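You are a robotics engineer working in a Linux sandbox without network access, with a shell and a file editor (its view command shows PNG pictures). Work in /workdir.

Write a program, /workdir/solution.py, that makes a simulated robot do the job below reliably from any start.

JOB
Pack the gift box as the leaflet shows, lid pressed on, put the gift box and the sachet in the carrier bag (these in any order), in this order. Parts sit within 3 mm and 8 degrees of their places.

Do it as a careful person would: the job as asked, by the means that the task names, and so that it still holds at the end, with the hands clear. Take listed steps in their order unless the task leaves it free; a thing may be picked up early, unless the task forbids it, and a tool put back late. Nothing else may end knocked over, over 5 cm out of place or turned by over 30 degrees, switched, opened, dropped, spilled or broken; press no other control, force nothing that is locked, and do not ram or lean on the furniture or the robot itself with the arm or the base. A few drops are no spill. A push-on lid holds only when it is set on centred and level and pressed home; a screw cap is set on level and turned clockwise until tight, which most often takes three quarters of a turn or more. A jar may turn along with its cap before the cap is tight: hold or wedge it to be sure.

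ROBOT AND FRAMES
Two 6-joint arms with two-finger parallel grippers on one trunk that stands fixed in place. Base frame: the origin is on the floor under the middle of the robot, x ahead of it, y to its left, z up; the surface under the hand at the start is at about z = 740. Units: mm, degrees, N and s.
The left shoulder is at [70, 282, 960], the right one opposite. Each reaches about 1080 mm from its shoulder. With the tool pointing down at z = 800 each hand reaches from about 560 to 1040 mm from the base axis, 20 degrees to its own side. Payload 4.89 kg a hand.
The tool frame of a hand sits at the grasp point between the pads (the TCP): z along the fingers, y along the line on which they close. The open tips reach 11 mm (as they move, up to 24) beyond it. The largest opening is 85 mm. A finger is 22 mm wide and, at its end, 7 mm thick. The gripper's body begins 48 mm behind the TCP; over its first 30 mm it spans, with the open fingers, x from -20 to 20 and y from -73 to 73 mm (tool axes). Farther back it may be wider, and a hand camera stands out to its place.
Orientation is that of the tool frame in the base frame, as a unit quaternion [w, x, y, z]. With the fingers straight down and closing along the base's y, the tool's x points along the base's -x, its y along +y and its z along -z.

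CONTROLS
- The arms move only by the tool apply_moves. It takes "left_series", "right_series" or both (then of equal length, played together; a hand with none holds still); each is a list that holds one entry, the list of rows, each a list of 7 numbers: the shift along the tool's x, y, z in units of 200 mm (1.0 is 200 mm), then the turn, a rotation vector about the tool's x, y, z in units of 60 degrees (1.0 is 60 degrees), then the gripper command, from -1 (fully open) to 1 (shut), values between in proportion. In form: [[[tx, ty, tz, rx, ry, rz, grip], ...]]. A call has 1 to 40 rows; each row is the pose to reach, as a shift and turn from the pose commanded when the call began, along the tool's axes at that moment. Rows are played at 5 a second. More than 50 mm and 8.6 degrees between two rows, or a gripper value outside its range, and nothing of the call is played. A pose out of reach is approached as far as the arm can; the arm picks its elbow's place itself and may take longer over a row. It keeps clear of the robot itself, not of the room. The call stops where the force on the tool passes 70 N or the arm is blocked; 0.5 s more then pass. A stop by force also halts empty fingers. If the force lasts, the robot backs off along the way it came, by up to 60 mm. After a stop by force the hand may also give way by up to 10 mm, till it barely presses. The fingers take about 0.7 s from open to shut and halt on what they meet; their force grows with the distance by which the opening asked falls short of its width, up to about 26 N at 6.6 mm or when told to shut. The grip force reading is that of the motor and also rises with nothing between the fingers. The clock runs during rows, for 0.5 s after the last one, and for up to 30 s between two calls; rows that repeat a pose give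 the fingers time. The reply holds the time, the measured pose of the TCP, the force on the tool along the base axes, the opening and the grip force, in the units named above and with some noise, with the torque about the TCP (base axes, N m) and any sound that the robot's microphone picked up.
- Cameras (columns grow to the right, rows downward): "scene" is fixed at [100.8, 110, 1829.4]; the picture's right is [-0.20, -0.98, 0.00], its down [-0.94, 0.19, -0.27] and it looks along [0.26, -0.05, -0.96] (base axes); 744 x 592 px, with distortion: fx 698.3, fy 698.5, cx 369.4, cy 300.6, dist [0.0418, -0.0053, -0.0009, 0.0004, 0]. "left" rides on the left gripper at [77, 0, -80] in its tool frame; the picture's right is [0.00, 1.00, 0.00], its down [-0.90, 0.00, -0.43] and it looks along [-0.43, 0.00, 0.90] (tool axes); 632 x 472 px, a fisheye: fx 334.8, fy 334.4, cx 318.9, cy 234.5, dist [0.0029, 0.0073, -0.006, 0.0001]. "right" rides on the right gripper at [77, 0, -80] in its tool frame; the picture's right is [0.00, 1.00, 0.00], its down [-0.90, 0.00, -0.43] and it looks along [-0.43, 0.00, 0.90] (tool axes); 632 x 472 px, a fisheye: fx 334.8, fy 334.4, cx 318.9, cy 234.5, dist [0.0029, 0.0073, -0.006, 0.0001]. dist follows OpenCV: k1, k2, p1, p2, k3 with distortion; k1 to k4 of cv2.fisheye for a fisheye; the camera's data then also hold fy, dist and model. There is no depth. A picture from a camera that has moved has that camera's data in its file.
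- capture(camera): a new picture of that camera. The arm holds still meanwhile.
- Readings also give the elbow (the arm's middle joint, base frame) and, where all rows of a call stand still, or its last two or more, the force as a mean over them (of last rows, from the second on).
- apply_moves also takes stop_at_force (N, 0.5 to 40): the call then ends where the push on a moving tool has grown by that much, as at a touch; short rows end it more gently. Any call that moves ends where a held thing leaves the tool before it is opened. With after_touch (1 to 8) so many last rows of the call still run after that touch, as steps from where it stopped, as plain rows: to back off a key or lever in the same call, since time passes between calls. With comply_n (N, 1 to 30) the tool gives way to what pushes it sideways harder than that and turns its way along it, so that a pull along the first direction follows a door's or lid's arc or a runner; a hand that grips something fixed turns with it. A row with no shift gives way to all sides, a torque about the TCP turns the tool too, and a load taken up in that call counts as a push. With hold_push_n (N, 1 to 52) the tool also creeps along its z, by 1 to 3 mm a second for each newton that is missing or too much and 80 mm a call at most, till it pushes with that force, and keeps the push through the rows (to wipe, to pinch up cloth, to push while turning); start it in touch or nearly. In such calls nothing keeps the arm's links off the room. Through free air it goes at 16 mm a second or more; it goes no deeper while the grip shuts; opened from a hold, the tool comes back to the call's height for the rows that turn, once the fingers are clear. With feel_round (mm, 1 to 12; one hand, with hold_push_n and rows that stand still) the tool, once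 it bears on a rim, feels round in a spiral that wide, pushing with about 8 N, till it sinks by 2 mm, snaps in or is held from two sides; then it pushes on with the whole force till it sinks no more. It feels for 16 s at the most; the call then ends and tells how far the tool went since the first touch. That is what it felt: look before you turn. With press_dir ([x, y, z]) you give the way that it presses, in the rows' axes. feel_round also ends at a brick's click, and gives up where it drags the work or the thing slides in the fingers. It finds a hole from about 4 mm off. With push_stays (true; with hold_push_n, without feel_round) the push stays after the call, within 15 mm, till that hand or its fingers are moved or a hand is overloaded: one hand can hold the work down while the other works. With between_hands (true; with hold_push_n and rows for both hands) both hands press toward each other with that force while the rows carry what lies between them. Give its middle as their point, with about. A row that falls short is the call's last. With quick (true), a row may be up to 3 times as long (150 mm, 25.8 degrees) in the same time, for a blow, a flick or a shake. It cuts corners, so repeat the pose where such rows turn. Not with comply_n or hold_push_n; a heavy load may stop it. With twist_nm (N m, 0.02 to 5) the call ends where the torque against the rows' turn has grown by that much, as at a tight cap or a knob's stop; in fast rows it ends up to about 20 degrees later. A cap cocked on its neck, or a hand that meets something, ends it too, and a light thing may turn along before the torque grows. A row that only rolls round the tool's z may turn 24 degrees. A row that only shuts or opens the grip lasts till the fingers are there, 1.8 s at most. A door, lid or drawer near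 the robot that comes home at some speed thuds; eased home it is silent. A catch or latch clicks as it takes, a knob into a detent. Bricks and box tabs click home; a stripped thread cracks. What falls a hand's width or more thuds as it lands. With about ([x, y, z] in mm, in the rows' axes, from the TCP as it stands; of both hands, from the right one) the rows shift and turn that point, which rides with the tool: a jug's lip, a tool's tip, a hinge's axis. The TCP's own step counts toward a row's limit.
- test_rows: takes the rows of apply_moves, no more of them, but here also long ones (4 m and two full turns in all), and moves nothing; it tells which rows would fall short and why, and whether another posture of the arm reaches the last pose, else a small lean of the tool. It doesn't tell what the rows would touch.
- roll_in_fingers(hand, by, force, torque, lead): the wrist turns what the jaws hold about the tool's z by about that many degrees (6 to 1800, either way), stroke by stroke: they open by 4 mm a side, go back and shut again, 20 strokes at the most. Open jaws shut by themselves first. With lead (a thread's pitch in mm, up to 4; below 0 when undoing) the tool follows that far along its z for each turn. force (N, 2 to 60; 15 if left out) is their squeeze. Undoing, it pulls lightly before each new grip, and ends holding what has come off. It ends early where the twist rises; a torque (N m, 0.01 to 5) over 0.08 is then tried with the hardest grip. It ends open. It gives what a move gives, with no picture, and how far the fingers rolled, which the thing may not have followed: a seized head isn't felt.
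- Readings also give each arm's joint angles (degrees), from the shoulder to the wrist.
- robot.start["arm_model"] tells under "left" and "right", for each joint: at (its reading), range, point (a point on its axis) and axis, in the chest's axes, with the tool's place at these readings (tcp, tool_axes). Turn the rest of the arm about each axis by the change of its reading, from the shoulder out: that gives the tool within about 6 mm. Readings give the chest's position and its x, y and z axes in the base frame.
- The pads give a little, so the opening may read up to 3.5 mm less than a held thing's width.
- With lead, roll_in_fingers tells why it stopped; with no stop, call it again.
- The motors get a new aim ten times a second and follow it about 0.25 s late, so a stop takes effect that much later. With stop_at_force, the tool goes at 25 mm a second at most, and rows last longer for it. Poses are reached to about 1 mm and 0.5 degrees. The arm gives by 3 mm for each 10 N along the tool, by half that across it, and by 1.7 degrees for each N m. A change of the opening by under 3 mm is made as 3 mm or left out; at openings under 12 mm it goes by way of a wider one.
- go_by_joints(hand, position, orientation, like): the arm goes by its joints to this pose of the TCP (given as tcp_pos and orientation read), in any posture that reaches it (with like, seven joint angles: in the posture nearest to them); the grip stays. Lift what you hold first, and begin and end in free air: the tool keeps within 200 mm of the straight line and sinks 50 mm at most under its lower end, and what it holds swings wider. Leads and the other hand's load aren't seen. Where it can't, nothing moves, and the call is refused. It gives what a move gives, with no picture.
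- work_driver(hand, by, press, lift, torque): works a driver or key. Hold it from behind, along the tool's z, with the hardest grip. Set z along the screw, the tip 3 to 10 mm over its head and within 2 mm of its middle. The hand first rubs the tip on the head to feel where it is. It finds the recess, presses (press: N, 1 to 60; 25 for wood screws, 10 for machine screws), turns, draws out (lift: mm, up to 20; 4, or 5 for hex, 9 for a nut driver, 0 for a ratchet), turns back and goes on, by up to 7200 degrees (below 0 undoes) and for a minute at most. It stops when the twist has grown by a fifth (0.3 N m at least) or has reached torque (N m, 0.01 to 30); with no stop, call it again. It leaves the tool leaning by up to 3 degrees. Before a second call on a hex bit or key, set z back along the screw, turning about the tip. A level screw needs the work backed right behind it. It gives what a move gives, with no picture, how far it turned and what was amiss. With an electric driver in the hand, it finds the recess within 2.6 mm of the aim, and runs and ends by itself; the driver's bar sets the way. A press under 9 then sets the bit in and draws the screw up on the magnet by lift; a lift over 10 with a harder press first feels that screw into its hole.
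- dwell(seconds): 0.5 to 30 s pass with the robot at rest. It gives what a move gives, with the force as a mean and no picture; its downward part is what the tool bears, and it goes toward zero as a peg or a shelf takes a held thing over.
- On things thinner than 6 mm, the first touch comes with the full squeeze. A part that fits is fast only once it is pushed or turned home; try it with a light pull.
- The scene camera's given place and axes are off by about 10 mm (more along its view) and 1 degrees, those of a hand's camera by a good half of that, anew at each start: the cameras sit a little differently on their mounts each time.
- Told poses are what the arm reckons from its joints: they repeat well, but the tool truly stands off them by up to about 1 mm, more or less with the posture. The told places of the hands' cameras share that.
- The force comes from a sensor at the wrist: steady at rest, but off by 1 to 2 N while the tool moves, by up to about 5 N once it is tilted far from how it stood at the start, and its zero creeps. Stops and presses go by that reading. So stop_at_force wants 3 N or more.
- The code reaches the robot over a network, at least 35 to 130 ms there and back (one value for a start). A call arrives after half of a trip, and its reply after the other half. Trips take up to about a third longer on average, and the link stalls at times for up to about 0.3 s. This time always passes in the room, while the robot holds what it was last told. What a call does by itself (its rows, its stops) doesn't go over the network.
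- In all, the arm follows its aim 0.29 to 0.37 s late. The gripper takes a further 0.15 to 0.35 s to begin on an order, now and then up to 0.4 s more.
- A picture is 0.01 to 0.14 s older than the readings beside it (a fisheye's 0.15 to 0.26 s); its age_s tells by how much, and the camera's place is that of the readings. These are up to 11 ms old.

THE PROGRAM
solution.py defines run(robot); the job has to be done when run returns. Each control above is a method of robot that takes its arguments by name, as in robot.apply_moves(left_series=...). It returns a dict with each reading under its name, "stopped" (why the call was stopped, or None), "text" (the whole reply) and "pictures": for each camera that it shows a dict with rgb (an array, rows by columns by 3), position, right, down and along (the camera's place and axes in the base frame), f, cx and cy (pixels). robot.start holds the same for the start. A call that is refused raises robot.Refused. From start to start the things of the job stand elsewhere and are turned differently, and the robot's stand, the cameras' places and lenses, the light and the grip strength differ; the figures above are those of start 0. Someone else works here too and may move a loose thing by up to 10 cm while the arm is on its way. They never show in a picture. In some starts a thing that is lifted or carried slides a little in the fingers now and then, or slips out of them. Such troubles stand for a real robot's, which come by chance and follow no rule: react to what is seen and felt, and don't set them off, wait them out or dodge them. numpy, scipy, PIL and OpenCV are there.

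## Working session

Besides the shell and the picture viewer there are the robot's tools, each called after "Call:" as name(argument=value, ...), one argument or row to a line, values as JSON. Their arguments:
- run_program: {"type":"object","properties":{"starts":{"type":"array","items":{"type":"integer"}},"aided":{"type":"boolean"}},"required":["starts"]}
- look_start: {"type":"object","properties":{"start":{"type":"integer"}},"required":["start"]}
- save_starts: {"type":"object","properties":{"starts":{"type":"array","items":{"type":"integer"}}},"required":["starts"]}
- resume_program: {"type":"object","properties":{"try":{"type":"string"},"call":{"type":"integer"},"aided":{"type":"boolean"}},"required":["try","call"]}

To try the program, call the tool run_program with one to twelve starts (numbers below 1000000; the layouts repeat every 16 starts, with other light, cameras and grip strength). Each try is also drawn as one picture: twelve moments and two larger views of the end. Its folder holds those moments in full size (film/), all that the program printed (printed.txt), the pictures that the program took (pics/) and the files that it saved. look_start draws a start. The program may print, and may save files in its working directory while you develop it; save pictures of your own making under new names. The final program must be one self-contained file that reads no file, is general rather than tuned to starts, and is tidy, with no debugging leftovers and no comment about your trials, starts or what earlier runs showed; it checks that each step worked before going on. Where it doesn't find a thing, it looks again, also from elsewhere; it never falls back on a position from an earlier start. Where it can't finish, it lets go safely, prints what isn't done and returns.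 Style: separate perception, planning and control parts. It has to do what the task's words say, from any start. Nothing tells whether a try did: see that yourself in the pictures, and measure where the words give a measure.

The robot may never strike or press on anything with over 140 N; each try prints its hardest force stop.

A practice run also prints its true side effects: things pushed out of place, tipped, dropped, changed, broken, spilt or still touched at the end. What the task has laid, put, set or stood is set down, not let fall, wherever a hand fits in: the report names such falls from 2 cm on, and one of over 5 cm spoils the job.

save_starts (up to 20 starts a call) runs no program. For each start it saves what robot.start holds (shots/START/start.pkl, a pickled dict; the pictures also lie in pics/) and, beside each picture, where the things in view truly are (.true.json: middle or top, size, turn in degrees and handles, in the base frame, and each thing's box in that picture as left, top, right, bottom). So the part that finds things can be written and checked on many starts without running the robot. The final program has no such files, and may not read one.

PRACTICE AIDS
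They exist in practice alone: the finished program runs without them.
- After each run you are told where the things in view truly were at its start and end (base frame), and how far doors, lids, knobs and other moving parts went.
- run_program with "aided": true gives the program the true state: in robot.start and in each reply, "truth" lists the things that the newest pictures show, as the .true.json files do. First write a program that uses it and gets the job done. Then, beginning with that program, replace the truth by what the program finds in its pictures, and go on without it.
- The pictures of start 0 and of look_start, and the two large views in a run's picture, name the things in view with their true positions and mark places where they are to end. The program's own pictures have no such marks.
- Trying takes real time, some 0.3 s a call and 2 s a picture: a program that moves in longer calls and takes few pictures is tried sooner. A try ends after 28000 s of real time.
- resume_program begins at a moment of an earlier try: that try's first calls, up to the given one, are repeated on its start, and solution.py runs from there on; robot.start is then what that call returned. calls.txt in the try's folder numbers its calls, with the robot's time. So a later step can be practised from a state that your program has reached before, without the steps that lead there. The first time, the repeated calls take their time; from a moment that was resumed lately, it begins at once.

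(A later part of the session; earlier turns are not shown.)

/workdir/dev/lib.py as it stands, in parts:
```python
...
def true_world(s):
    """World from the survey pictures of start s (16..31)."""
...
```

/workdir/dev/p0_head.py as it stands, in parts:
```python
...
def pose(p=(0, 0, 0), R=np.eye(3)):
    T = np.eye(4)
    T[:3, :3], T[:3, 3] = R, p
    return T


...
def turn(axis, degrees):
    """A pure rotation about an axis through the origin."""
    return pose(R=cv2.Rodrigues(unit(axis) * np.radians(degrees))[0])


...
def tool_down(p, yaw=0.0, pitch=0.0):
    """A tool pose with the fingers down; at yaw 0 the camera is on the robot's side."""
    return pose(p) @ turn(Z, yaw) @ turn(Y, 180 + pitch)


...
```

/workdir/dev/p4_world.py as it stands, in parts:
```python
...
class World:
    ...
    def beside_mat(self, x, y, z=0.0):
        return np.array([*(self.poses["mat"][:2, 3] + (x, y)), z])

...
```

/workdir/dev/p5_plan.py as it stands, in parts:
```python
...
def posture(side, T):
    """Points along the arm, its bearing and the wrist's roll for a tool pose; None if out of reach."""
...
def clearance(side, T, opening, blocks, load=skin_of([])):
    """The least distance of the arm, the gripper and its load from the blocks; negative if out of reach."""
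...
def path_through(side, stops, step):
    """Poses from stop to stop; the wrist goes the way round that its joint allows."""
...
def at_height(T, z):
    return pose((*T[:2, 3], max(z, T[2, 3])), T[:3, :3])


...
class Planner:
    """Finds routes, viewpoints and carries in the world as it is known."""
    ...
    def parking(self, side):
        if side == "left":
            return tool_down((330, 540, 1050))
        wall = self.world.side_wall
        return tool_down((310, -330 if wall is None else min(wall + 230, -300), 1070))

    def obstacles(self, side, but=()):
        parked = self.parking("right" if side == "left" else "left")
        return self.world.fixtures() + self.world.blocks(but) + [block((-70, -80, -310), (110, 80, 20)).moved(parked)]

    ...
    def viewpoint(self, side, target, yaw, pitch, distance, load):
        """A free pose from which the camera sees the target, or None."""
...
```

View /tmp/a.png

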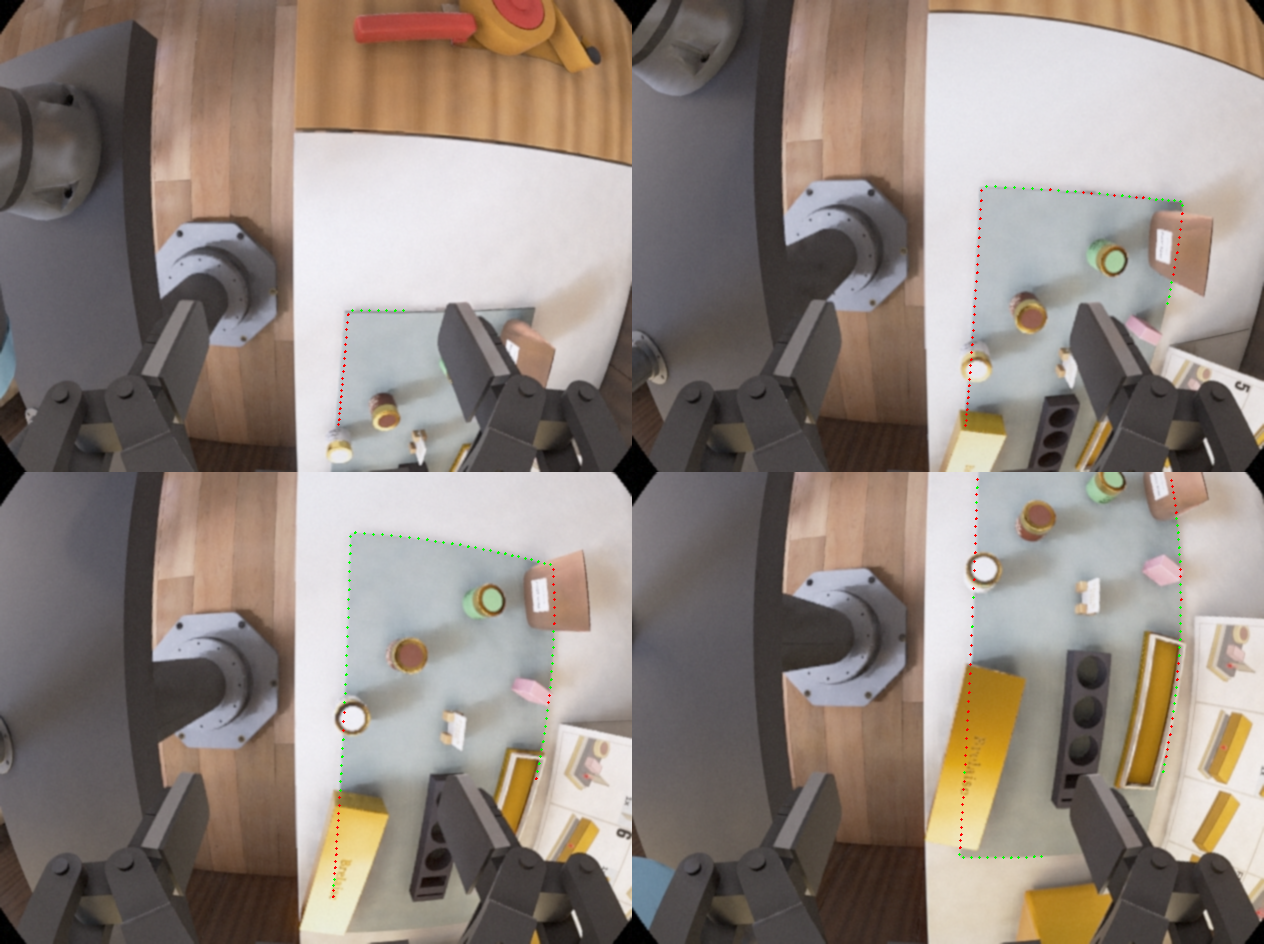

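```bash
cd /workdir && grep -n "test\|right" runs/011_start37/log.txt | cut -c1-330 | tail -22
```

```text
2:#2 t7.7 right  [309.4, -329.5, 1070.3] F [-0.1, 0.6, 0.0] w 85.2 0.0  
105:#112 t152.9 right  [383.6, -18.0, 913.5] F [0.4, 0.5, 0.1] w 85.2 0.1  
106:#113 capture right
107:#115 t158.9 right  [441.6, -15.8, 859.3] F [0.5, -0.1, 0.3] w 85.2 0.0  
108:#116 capture right
109:#118 t161.6 right  [445.5, 23.4, 929.8] F [0.4, -0.2, -0.3] w 85.2 0.0  
110:#119 capture right
113:TROUBLE there is no free way for the right hand
```

```bash
cd /workdir && cat > /tmp/t9.py <<'E'
exec(open('/workdir/dev/lib.py').read())
w=true_world(21); del w.poses['bag'], w.poses['leaflet']; w.side_wall=None
pl=Planner(w)
def why(side,T,op=85):
    B=pl.obstacles(side); c=[clearance(side,T,op,[b]) for b in B]; k=int(np.argmin(c)); return round(c[k]),B[k].T[:3,3],B[k].half
mid=(w.poses['box'][:3,3]+w.poses['insert'][:3,3])/2
for y,p,d in [(80, 10, 240), (0, 15, 210), (0, -20, 260), (-85, -10, 190), (-85, 15, 270)]:
    T=pl.viewpoint('right',mid,-y,p,d,[]); print(T if T is None else (T[:3,3],why('right',T)))
print(why('right',pl.parking('right')))
A=tool_down((445.5,23.4,930),0,-20)
print([why('right',T)[0] for T in path_through('right',[at_height(A,1070),pl.parking('right')],40)])
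T=pose(w.beside_mat(30, 60, 1000)) @ turn(Y, -35) @ tool_down((0, 0, 0), -90, 10); print(why('left',T),posture('left',T))
E
python /tmp/t9.py
```

```text
(array([446.4 , -46.48, 902.42]), (88, array([1010. ,    0. , 1887.5]), array([ 490. , 1500. ,  612.5])))
(array([485.48, -16.51, 869.25]), (65, array([1010. ,    0. , 1887.5]), array([ 490. , 1500. ,  612.5])))
(array([382.32, -16.51, 913.95]), (91, array([ 417. , -392.5,  487.5]), array([ 90. , 157.5, 487.5])))
(array([441.27, -14.72, 859.69]), (53, array([ 417. , -392.5,  487.5]), array([ 90. , 157.5, 487.5])))
(array([444.75,  25.05, 929.19]), (50, array([1010. ,    0. , 1887.5]), array([ 490. , 1500. ,  612.5])))
(84, array([ 417. , -392.5,  487.5]), array([ 90. , 157.5, 487.5]))
[86, 91, 98, 105, 110, 114, 96, 83, 83, 83, 83, 84, 84, 84, 84]
(175, array([389.08, 105.27, 766.  ]), array([17.,  1., 20.])) Posture(points=array([[ 315.72,   75.79, 1158.92],
       [ 290.3 ,   67.98, 1195.22],
       [ 217.8 ,  125.1 , 1156.75],
       [ 296.39,  224.86, 1156.75],
       [ 234.22,  274.73, 1213.75],
       [ 172.05,  324.59, 1270.75],
       [ 109.87,  374.46, 1327.74],
       [  47.7 ,  424.33, 1384.74]]), bearing=np.float64(-38.23134325164179), roll=-54.54830431722332)
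```

```bash
cd /workdir; ls; ls dev runs; wc -l dev/*.py; cat dev/build.sh
```

```text
dev
pics
runs
shots
solution.py
start0
dev:
base.py
build.sh
cal6.pkl
cal_survey.pkl
cam.py
dbg.py
fix6L.npy
fix6R.npy
lib.py
mech.py
mech2.py
mech3.py
p0_head.py
p1_models.py
p2_view.py
p3_search.py
p4_world.py
p5_plan.py
p6_control.py
p7_job.py
survey.py
world16.pkl
world17.pkl
world18.pkl
world19.pkl
world20.pkl
world21.pkl
world22.pkl
world23.pkl
world24.pkl
world25.pkl
world26.pkl
world27.pkl
world28.pkl
world29.pkl
world30.pkl
world31.pkl

runs:
002_start2
003_start6
004_start14
005_start3
006_start3
007_start3
008_start3
009_start16
009_start17
009_start18
009_start19
009_start20
009_start21
009_start22
009_start23
010_start24
010_start25
010_start26
010_start27
010_start28
010_start29
010_start30
010_start31
011_start35
011_start37
    45 dev/base.py
    56 dev/cam.py
    31 dev/dbg.py
    66 dev/lib.py
    79 dev/mech.py
    40 dev/mech2.py
    21 dev/mech3.py
   169 dev/p0_head.py
   282 dev/p1_models.py
   210 dev/p2_view.py
   154 dev/p3_search.py
   131 dev/p4_world.py
   290 dev/p5_plan.py
   274 dev/p6_control.py
   293 dev/p7_job.py
    18 dev/survey.py
  2159 total
#!/bin/sh
cd /workdir && cat dev/p[0-7]_*.py dev/dbg.py > solution.py && python -c "import ast;ast.parse(open('solution.py').read())" && wc -l solution.py
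```

```bash
cd /workdir; cat dev/p0_head.py dev/p1_models.py
```

```text
"""Packs the gift box as its leaflet shows and puts the box and the sachet into the carrier bag.

The file has five parts: geometry, models of the things, perception, planning, control, and the
job that strings them together. Units are mm, degrees and N; a pose is a 4 x 4 matrix.
"""
import contextlib
import functools
import itertools
from dataclasses import dataclass, field

import cv2
import numpy as np
from scipy import ndimage
from scipy.spatial import ConvexHull
from scipy.spatial.transform import Rotation


class Trouble(Exception):
    """A step did not work out; the job looks again and tries once more."""


class NoWay(Trouble):
    """The hand has no free way to a pose."""


# ======================================================================================
# Geometry
# ======================================================================================

X, Y, Z = np.eye(3)


def unit(v):
    v = np.asarray(v, float)
    return v / (np.linalg.norm(v, axis=-1, keepdims=True) + 1e-12)


def pose(p=(0, 0, 0), R=np.eye(3)):
    T = np.eye(4)
    T[:3, :3], T[:3, 3] = R, p
    return T


def shift(x=0.0, y=0.0, z=0.0):
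    return pose((x, y, z))


def turn(axis, degrees):
    """A pure rotation about an axis through the origin."""
    return pose(R=cv2.Rodrigues(unit(axis) * np.radians(degrees))[0])


def twist(v):
    """The pose for three shifts and a rotation vector."""
    return pose(v[:3], cv2.Rodrigues(np.radians(np.asarray(v[3:6], float)))[0])


def rotation_vector(R):
    return Rotation.from_matrix(R[:3, :3]).as_rotvec(degrees=True)


def inverse(T):
    return pose(-T[:3, :3].T @ T[:3, 3], T[:3, :3].T)


def carry(T, points):
    return np.asarray(points, float) @ T[:3, :3].T + T[:3, 3]


def angle(a, b):
    return float(np.degrees(np.arccos(np.clip(unit(a) @ unit(b), -1, 1))))


def wrap(degrees, period=360):
    return (degrees + period / 2) % period - period / 2


def heading(v):
    return float(np.degrees(np.arctan2(v[1], v[0])))


def apart(A, B):
    """Distance and angle between two poses."""
    return (float(np.linalg.norm(A[:3, 3] - B[:3, 3])),
            float(np.linalg.norm(rotation_vector(A[:3, :3].T @ B[:3, :3]))))


def raising(up):
    """The shortest turn that points the given direction upward."""
    return turn(np.cross(up, Z) + 1e-9 * X, angle(up, Z))


def levelled(T):
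    return pose(T[:3, 3], raising(T[:3, 2])[:3, :3] @ T[:3, :3])


def tool_down(p, yaw=0.0, pitch=0.0):
    """A tool pose with the fingers down; at yaw 0 the camera is on the robot's side."""
    return pose(p) @ turn(Z, yaw) @ turn(Y, 180 + pitch)


def lean_and_yaw(T):
    """A tool's orientation as its lean from straight down (a rotation vector) and its yaw."""
    lean = unit(np.cross(-Z, T[:3, 2])) * angle(-Z, T[:3, 2])
    return lean, heading(-(twist([0, 0, 0, *-lean]) @ T)[:3, 0])


def orientation_path(start, end, spin=None):
    """Orientations between two tool poses as a function of 0..1, and the degrees on the way.

    Of the two ways round the vertical, the one nearer to spin is taken.
    """
    (lean0, yaw0), (lean1, yaw1) = lean_and_yaw(start), lean_and_yaw(end)
    yawing = (spin or 0) + wrap(yaw1 - yaw0 - (spin or 0))

    def between(s):
        return (twist([0, 0, 0, *(lean0 + s * (lean1 - lean0))]) @ tool_down((0, 0, 0), yaw0 + s * yawing))[:3, :3]

    return between, abs(yawing) + np.linalg.norm(lean1 - lean0)


@dataclass
class Block:
    """An oriented cuboid, or a cylinder about its z: it hides things and is in a hand's way."""
    T: np.ndarray
    half: np.ndarray
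    round: bool = False

    def moved(self, T):
        return Block(T @ self.T, self.half, self.round)

    def distance(self, points):
        """Signed distance of points from the block."""
        q = np.abs((points - self.T[:3, 3]) @ self.T[:3, :3])
        if self.round:
            q = np.stack([np.hypot(q[..., 0], q[..., 1]), q[..., 2]], -1) - self.half[1:]
        else:
            q = q - self.half
        return np.linalg.norm(np.maximum(q, 0), axis=-1) + np.minimum(q.max(axis=-1), 0)

    def entry(self, eye, ways, margin):
        """After how many of its lengths each way from the eye meets the block, or infinity."""
        origin = (eye - self.T[:3, 3]) @ self.T[:3, :3]
        ways = ways @ self.T[:3, :3] + 1e-9
        a, b = (-self.half - margin - origin) / ways, (self.half + margin - origin) / ways
        enter, leave = np.minimum(a, b), np.maximum(a, b)
        if self.round:
            square = ways[..., 0] ** 2 + ways[..., 1] ** 2
            nearest = -(ways[..., :2] @ origin[:2]) / square
            chord = nearest ** 2 + ((self.half[0] + margin) ** 2 - origin[:2] @ origin[:2]) / square
            chord = np.sqrt(np.maximum(chord, 0))[..., None]
            enter[..., :2], leave[..., :2] = nearest[..., None] - chord, nearest[..., None] + chord
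        enter, leave = enter.max(axis=-1), leave.min(axis=-1)
        return np.where((enter < leave) & (leave > 0), enter, np.inf)

    def skin(self, step):
        """Points all over the surface."""
        axes = [np.linspace(-h, h, int(np.ceil(2 * h / step)) + 1) for h in self.half]
        grid = np.stack(np.meshgrid(*axes), -1).reshape(-1, 3)
        grid = grid[np.isclose(np.abs(grid), self.half).any(axis=1)]
        if self.round:
            grid[:, :2] /= np.maximum(1, np.linalg.norm(grid[:, :2], axis=1) / self.half[0])[:, None]
        return carry(self.T, grid)


def block(low, high):
    low, high = np.asarray(low, float), np.asarray(high, float)
    return Block(pose((low + high) / 2), np.abs(high - low) / 2)


# ======================================================================================
# Models: the gripper and the things of the job
# ======================================================================================

CAMERA_MOUNT = shift(76.9, 0, -79.85) @ turn(Y, -25.46) @ turn(Z, 90)
WIDEST = 85.0


def tip_reach(opening):
    """How far the finger tips stand beyond the TCP; they swing forward as they shut."""
    return float(np.sqrt(57.5 ** 2 - (opening / 2 - 5.7) ** 2) - 33.0)


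def bar(a, b, half_x, half_thickness):
    """A link of the finger mechanism between two points given as (y, z)."""
    a, b = np.array([0, *a], float), np.array([0, *b], float)
    along = unit(b - a)
    frame = pose((a + b) / 2, np.column_stack([X, np.cross(along, X), along]))
    return Block(frame, np.array([half_x, half_thickness, np.linalg.norm(b - a) / 2 + half_thickness]))


def finger_blocks(opening):
    """The two fingers and their links in the tool frame, the pads first."""
    y, tip = opening / 2, tip_reach(opening)
    inner, outer = (y + 7.5, tip - 44.5), (y + 25.5, tip - 51.0)
    knuckle = (62.0 - max(0.0, 44.0 - opening) * 0.14, -66.0 - opening * 0.25)
    parts = [block((-11, y, tip - 38), (11, y + 7.5, tip)),
             block((-7, y + 7.5, tip - 38), (7, y + 14, tip - 11)),
             bar(inner, outer, 13.5, 6.5), bar(inner, (13.2, -77.5), 19.5, 6.5), bar(outer, knuckle, 13.5, 6.5),
             bar(knuckle, (30.6, -83.5), 13.5, 6.5)]
    return [side for part in parts for side in (part, part.moved(turn(Z, 180)))]


PALM = [block((-30, -38, -92), (30, 38, -64)), block((-40, -40, -190), (40, 40, -92))]
CAMERA_HOUSING = [Block(CAMERA_MOUNT @ shift(z=-16), np.full(3, 18.0)), block((40, -12, -135), (85, 12, -105))]

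# Colour keys: weights on white-balanced RGB that are higher on a thing than around it.
GOLD_KEY = np.array([0.6, 0.4, -1.0])
PINK_KEY = np.array([1.0, -1.0, 0.0])
COPPER_KEY = np.array([1.0, -0.5, -1.0])
GREEN_KEY = np.array([-0.4, 1.0, -0.6])
WHITE_KEY = np.array([0.0, 0.0, 0.6])
DARK_KEY = np.array([-0.2, -0.2, -0.2])
NO_KEY = np.zeros(3)

COLOURS = ["gold", "pink", "green", "brown", "copper", "white", "dark", "mat"]
OUTLINE, CORNER, MARK = 0, 1, 2


class Shape:
    """A rigid thing: sample points on its edges and coloured faces, and the room it takes.

    An OUTLINE edge shows only against the background, a CORNER also between two faces in view,
    and a MARK wherever its face is in view. rests lists the directions of the thing that may
    point up, each with the turn about the vertical after which the thing looks the same (0 if round).
    """

    def __init__(self, size, rests):
        self.size, self.rests = np.array(size, float), rests
        self.symmetries = [turn(Z, yaw) for yaw in range(0, 360, rests[0][1] or 15)]
        self.solids = [block(-self.size / 2, self.size / 2)]
        self.blinds = []
        self.edges, self.paints, self.corners = np.zeros((0, 19)), np.zeros((0, 7)), np.zeros((0, 3))

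    def line(self, a, b, face1, face2, kind, key=NO_KEY, out=None, step=2.5):
        a, b = np.asarray(a, float), np.asarray(b, float)
        count = max(1, int(np.linalg.norm(b - a) / step))
        out = unit(np.add(face1, face2)) if out is None else out
        rows = [[*(a + (b - a) * (k + 0.5) / count), *unit(b - a), *face1, *face2, *out, *key, kind]
                for k in range(count)]
        self.edges = np.vstack([self.edges, rows])

    def loop(self, ring, key=NO_KEY, step=2.5):
        """A closed line on a level face; the key is higher inside."""
        for a, b, side in sides_of(ring):
            self.line(a, b, Z, Z, MARK, key, side, step)

    def loft(self, rings, keys, step=2.5, creases=True):
        """A convex body through level rings, from the foot up; one key for each band."""
        rings = np.array(rings, float)
        self.corners = np.vstack([self.corners, *rings])
        after = np.roll(rings, -1, axis=1)
        sides = unit(np.cross(after[1:] - rings[:-1], rings[1:] - after[:-1]))
        bands = [np.tile(-Z, (rings.shape[1], 1)), *sides, np.tile(Z, (rings.shape[1], 1))]
        for level, ring in enumerate(rings):
            key = keys[min(level, len(keys) - 1)]
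            for k, point in enumerate(ring):
                edges = [(after[level, k], bands[level][k], bands[level + 1][k])]
                if level < len(sides):
                    edges.append((rings[level + 1, k], sides[level, k - 1], sides[level, k]))
                for end, face1, face2 in edges:
                    kind = CORNER if creases and face1 @ face2 < 0.5 else OUTLINE
                    self.line(point, end, face1, face2, kind, key, step=step)

    def paint(self, points, normals, colour):
        """Sample points that show the given colour."""
        points = np.asarray(points, float)
        rows = [points, np.broadcast_to(normals, points.shape), np.full((len(points), 1), COLOURS.index(colour))]
        self.paints = np.vstack([self.paints, np.hstack(rows)])

    def paint_cuboid(self, colour, step):
        inner = np.maximum(self.size / 2 - 2.5, 0)
        for axis, sign in itertools.product(range(3), (-1, 1)):
            spans = [np.unique(np.linspace(-h, h, int(2 * h / step) + 3)) for h in inner]
            spans[axis] = [sign * self.size[axis] / 2]
            self.paint(list(itertools.product(*spans)), sign * np.eye(3)[axis], colour)

    def lowest(self, T):
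        return float(carry(T, self.corners)[:, 2].min())

    def resting(self, up, yaw, place):
        """The pose of the thing on a level place, with one of its directions pointing up."""
        T = turn(Z, yaw) @ raising(up)
        return pose(place) @ shift(z=-self.lowest(T)) @ T


def rectangle(length, width, z, x=0.0):
    return np.array([[x + a * length / 2, b * width / 2, z] for a, b in ((1, 1), (-1, 1), (-1, -1), (1, -1))])


def circle(radius, z, x=0.0, count=40):
    t = np.arange(count) * 2 * np.pi / count
    return np.column_stack([x + radius * np.cos(t), radius * np.sin(t), np.full(count, z)])


def sides_of(ring):
    """Start, end and outward normal of each side of a level polygon."""
    return [(a, b, unit(np.cross(b - a, Z))) for a, b in zip(ring, np.roll(ring, -1, axis=0))]


def cuboid_shape(size, key, colour, rests, step, rounding=0.0, creases=True):
    shape = Shape(size, rests)
    length, width, height = shape.size - rounding
    shape.loft([rectangle(length, width, z) for z in (-height / 2, height / 2)], [key], step, creases)
    shape.paint_cuboid(colour, 4 * step)
    return shape


def pot_shape(colour, key):
    """A round pot with a gold cap that bears a disc of the pot's colour."""
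    shape = Shape((34, 34, 40), [(Z, 0), (X, 360), (-Z, 0)])
    shape.solids[0].round = True
    cap_foot = 7.2
    shape.loft([circle(15.6, -19.8), circle(17, -18.4), circle(16.95, cap_foot), circle(16.8, 18.6),
                circle(15.6, 19.8)], [key, key, NO_KEY, NO_KEY], 1.5)
    shape.loop(circle(11.55, 20))
    for a, b, side in sides_of(circle(17, cap_foot)):
        shape.line(a, b, side, side, MARK, out=Z)
    for z in (-16, -9, -2, 3, 10.5, 16):
        shape.paint(circle(17, z, count=12), circle(1, 0, count=12), "gold" if z > cap_foot else colour)
    shape.paint(np.vstack([circle(8, 20, count=10), circle(3.5, 20, count=4)]), Z, colour)
    shape.paint(circle(14.3, 20, count=16), Z, "gold")
    shape.paint(np.vstack([circle(13, -20, count=12), circle(6, -20, count=6)]), -Z, colour)
    return shape


INSERT_SIZE = (175.6, 43.6, 24.0)
WELLS_X = (-65.85, -23.8, 18.3)
POCKET_X, SLOT_X = 54.0, 77.0
INSERT_TOP = 19.0


def add_holes(shape, z):
    for ring in [circle(17.8, z, x) for x in WELLS_X] + [rectangle(17.6, 33.6, z, POCKET_X)]:
        shape.loop(ring)
    shape.loop(rectangle(3.6, 35.6, z, SLOT_X), DARK_KEY / 2)


def insert_shape():
    shape = cuboid_shape(INSERT_SIZE, DARK_KEY, "dark", [(Z, 360), (Y, 360)], 3.0)
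    add_holes(shape, INSERT_SIZE[2] / 2)
    return shape


def box_shape(packed=()):
    """The open box, a white neck on a gold foot, with the named parts in their places."""
    shape = Shape((190, 58, 18), [(Z, 360 if packed else 180)])
    shape.corners = shape.solids[0].skin(1e3)
    for length, width, sign in [(183.4, 51.4, 1)] + [(177.2, 45.0, -1)] * (not packed):
        for a, b, side in sides_of(rectangle(length, width, 9)):
            shape.line(a, b, Z, sign * side, OUTLINE, WHITE_KEY, step=3.0)
    for ring, key in ((rectangle(183.4, 51.4, 1), WHITE_KEY), (rectangle(189.8, 57.6, -8.5), GOLD_KEY)):
        for a, b, side in sides_of(ring):
            shape.line(a, b, side, side, MARK, key, -Z, step=5.0)
    along = np.linspace(-85, 85, 15)
    shape.paint([(x, y, 9) for x in along for y in (-24.2, 24.2)], Z, "white")
    shape.paint([(x, y, 9) for x in (-90.2, 90.2) for y in (-15, -5, 5, 15)], Z, "white")
    if not packed:
        shape.paint([(0.85 * x, y, -5) for x in along for y in (-8, 8)], Z, "gold")
        return shape
    for a, b, side in sides_of(rectangle(*INSERT_SIZE[:2], INSERT_TOP)):
        shape.line(a, b, Z, side, CORNER, DARK_KEY)
    add_holes(shape, INSERT_TOP)
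    shape.blinds = [SHAPES[name].solids[0].moved(PLACES[name]) for name in packed]
    shape.solids += shape.blinds
    shape.blinds[0] = shape.blinds[0].moved(shift(z=-1.5))
    top = np.array([(x, y, INSERT_TOP) for x in np.linspace(-84, 84, 25) for y in (-18, -6, 6, 18)])
    for name, solid in zip(packed[1:], shape.blinds[1:]):
        top = top[solid.distance(top) > 3]
        for row in SHAPES[name].paints[SHAPES[name].paints[:, 5] > 0.9]:
            shape.paint(carry(PLACES[name] @ shift(z=1.5), [row[:3]]), Z, COLOURS[int(row[6])])
    shape.paint(top, Z, "dark")
    return shape


def sachet_shape():
    """A stand-up pouch: a rounded foot that tapers to a flat seam."""
    shape = Shape((82, 34, 95), [(Z, 180), (unit((0, 1, -0.16)), 360)])
    t = (np.arange(28) + 0.5) * 2 * np.pi / 28
    section = np.column_stack([np.sign(f(t)) * np.abs(f(t)) ** 0.55 for f in (np.cos, np.sin)])
    profile = [(-47.5, 35, 15.8), (-35, 37.4, 16.9), (-18, 38.8, 15.8), (5, 39.9, 11), (28, 40.6, 5.6), (47.5, 41, 1)]
    rings = [np.column_stack([section * (a, b), np.full(len(t), z)]) for z, a, b in profile]
    shape.loft(rings, [COPPER_KEY], 3.0, creases=False)
    for lower, upper in zip(rings, rings[1:]):
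        middle = ((lower + upper) / 2)[::2]
        shape.paint(middle, unit(middle * (0.2, 1, 0)) + 0.15 * Z, "copper")
    shape.paint(rings[0][::2] * (0.7, 0.6, 1), -Z, "copper")
    shape.solids = [block((-39, -17, -47.5), (39, 17, 5)), block((-41, -9, 5), (41, 9, 47.5))]
    return shape


BAG_RIM, HANDLE_TOP = 62.0, 172.0


def bag_shape():
    """The open carrier bag, with an upright handle on each long wall."""
    shape = Shape((237, 132, 2 * BAG_RIM), [(Z, 180)])
    shape.loft([rectangle(235, 130, -BAG_RIM), rectangle(237, 132, BAG_RIM)], [GOLD_KEY], 5.0, creases=False)
    for z in (-30, 10, 50):
        for a, b, _ in sides_of(rectangle(228, 123, z)):
            shape.paint(np.linspace(a, b, 7)[1:], Z, "gold")
    shape.solids += [block((-55, y - 6, BAG_RIM), (55, y + 6, HANDLE_TOP)) for y in (-66, 66)]
    return shape


def mat_shape():
    shape = Shape((520, 260, 6), [(Z, 180)])
    shape.corners = shape.solids[0].skin(1e3)
    shape.loop(rectangle(520, 260, 3), DARK_KEY, 10.0)
    shape.paint([(x, y, 3) for x in np.linspace(-250, 250, 15) for y in np.linspace(-120, 120, 7)], Z, "mat")
    return shape


def leaflet_shape():
    """The white board with the leaflet, leaning back before a dark wall; its y runs up the page."""
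    shape = Shape((420, 326, 4), [(turn(X, -54)[:3, 2], 360)])
    shape.corners = shape.solids[0].skin(1e3)
    shape.solids = [block((-210, -163, -20), (210, 163, 2))]
    shape.loop(rectangle(420, 326, 0), -DARK_KEY, 8.0)
    shape.paint([(x, y, 2) for x in np.linspace(-200, 200, 11) for y in np.linspace(-150, 150, 9)], Z, "white")
    shape.paint([(x, y, 2) for x in (-220, 220) for y in np.linspace(0, 160, 9)], Z, "dark")
    shape.paint([(x, 173, 2) for x in np.linspace(-200, 200, 11)], Z, "dark")
    return shape


SHAPES = {
    "insert": insert_shape(),
    "face cream": pot_shape("white", NO_KEY),
    "clay mask": pot_shape("green", GREEN_KEY),
    "night cream": pot_shape("brown", DARK_KEY),
    "soap": cuboid_shape((16, 32, 40), PINK_KEY, "pink", [(Z, 180), (X, 180), (Y, 180)], 1.5, rounding=0.6),
    "tag": cuboid_shape((34, 2, 40), WHITE_KEY, "white", [(Z, 180), (Y, 180)], 1.2, creases=False),
    "lid": cuboid_shape((190, 58, 41), GOLD_KEY, "gold", [(Z, 180), (Y, 180)], 3.5, rounding=0.2),
    "box": box_shape(),
    "shut box": cuboid_shape((190, 58, 51), GOLD_KEY, "gold", [(Z, 180), (Y, 180)], 3.5, rounding=0.2),
    "sachet": sachet_shape(),
    "bag": bag_shape(),
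    "mat": mat_shape(),
    "leaflet": leaflet_shape(),
}

# What the leaflet shows: the parts in their order, each with its place in the box.
PLACES = {
    "insert": shift(z=7),
    "face cream": shift(WELLS_X[0], 0, 15),
    "clay mask": shift(WELLS_X[1], 0, 15),
    "night cream": shift(WELLS_X[2], 0, 15),
    "soap": shift(POCKET_X, 0, 15),
    "tag": shift(SLOT_X, 0, 15) @ turn(Z, 90),
    "lid": shift(z=21.5),
}
```

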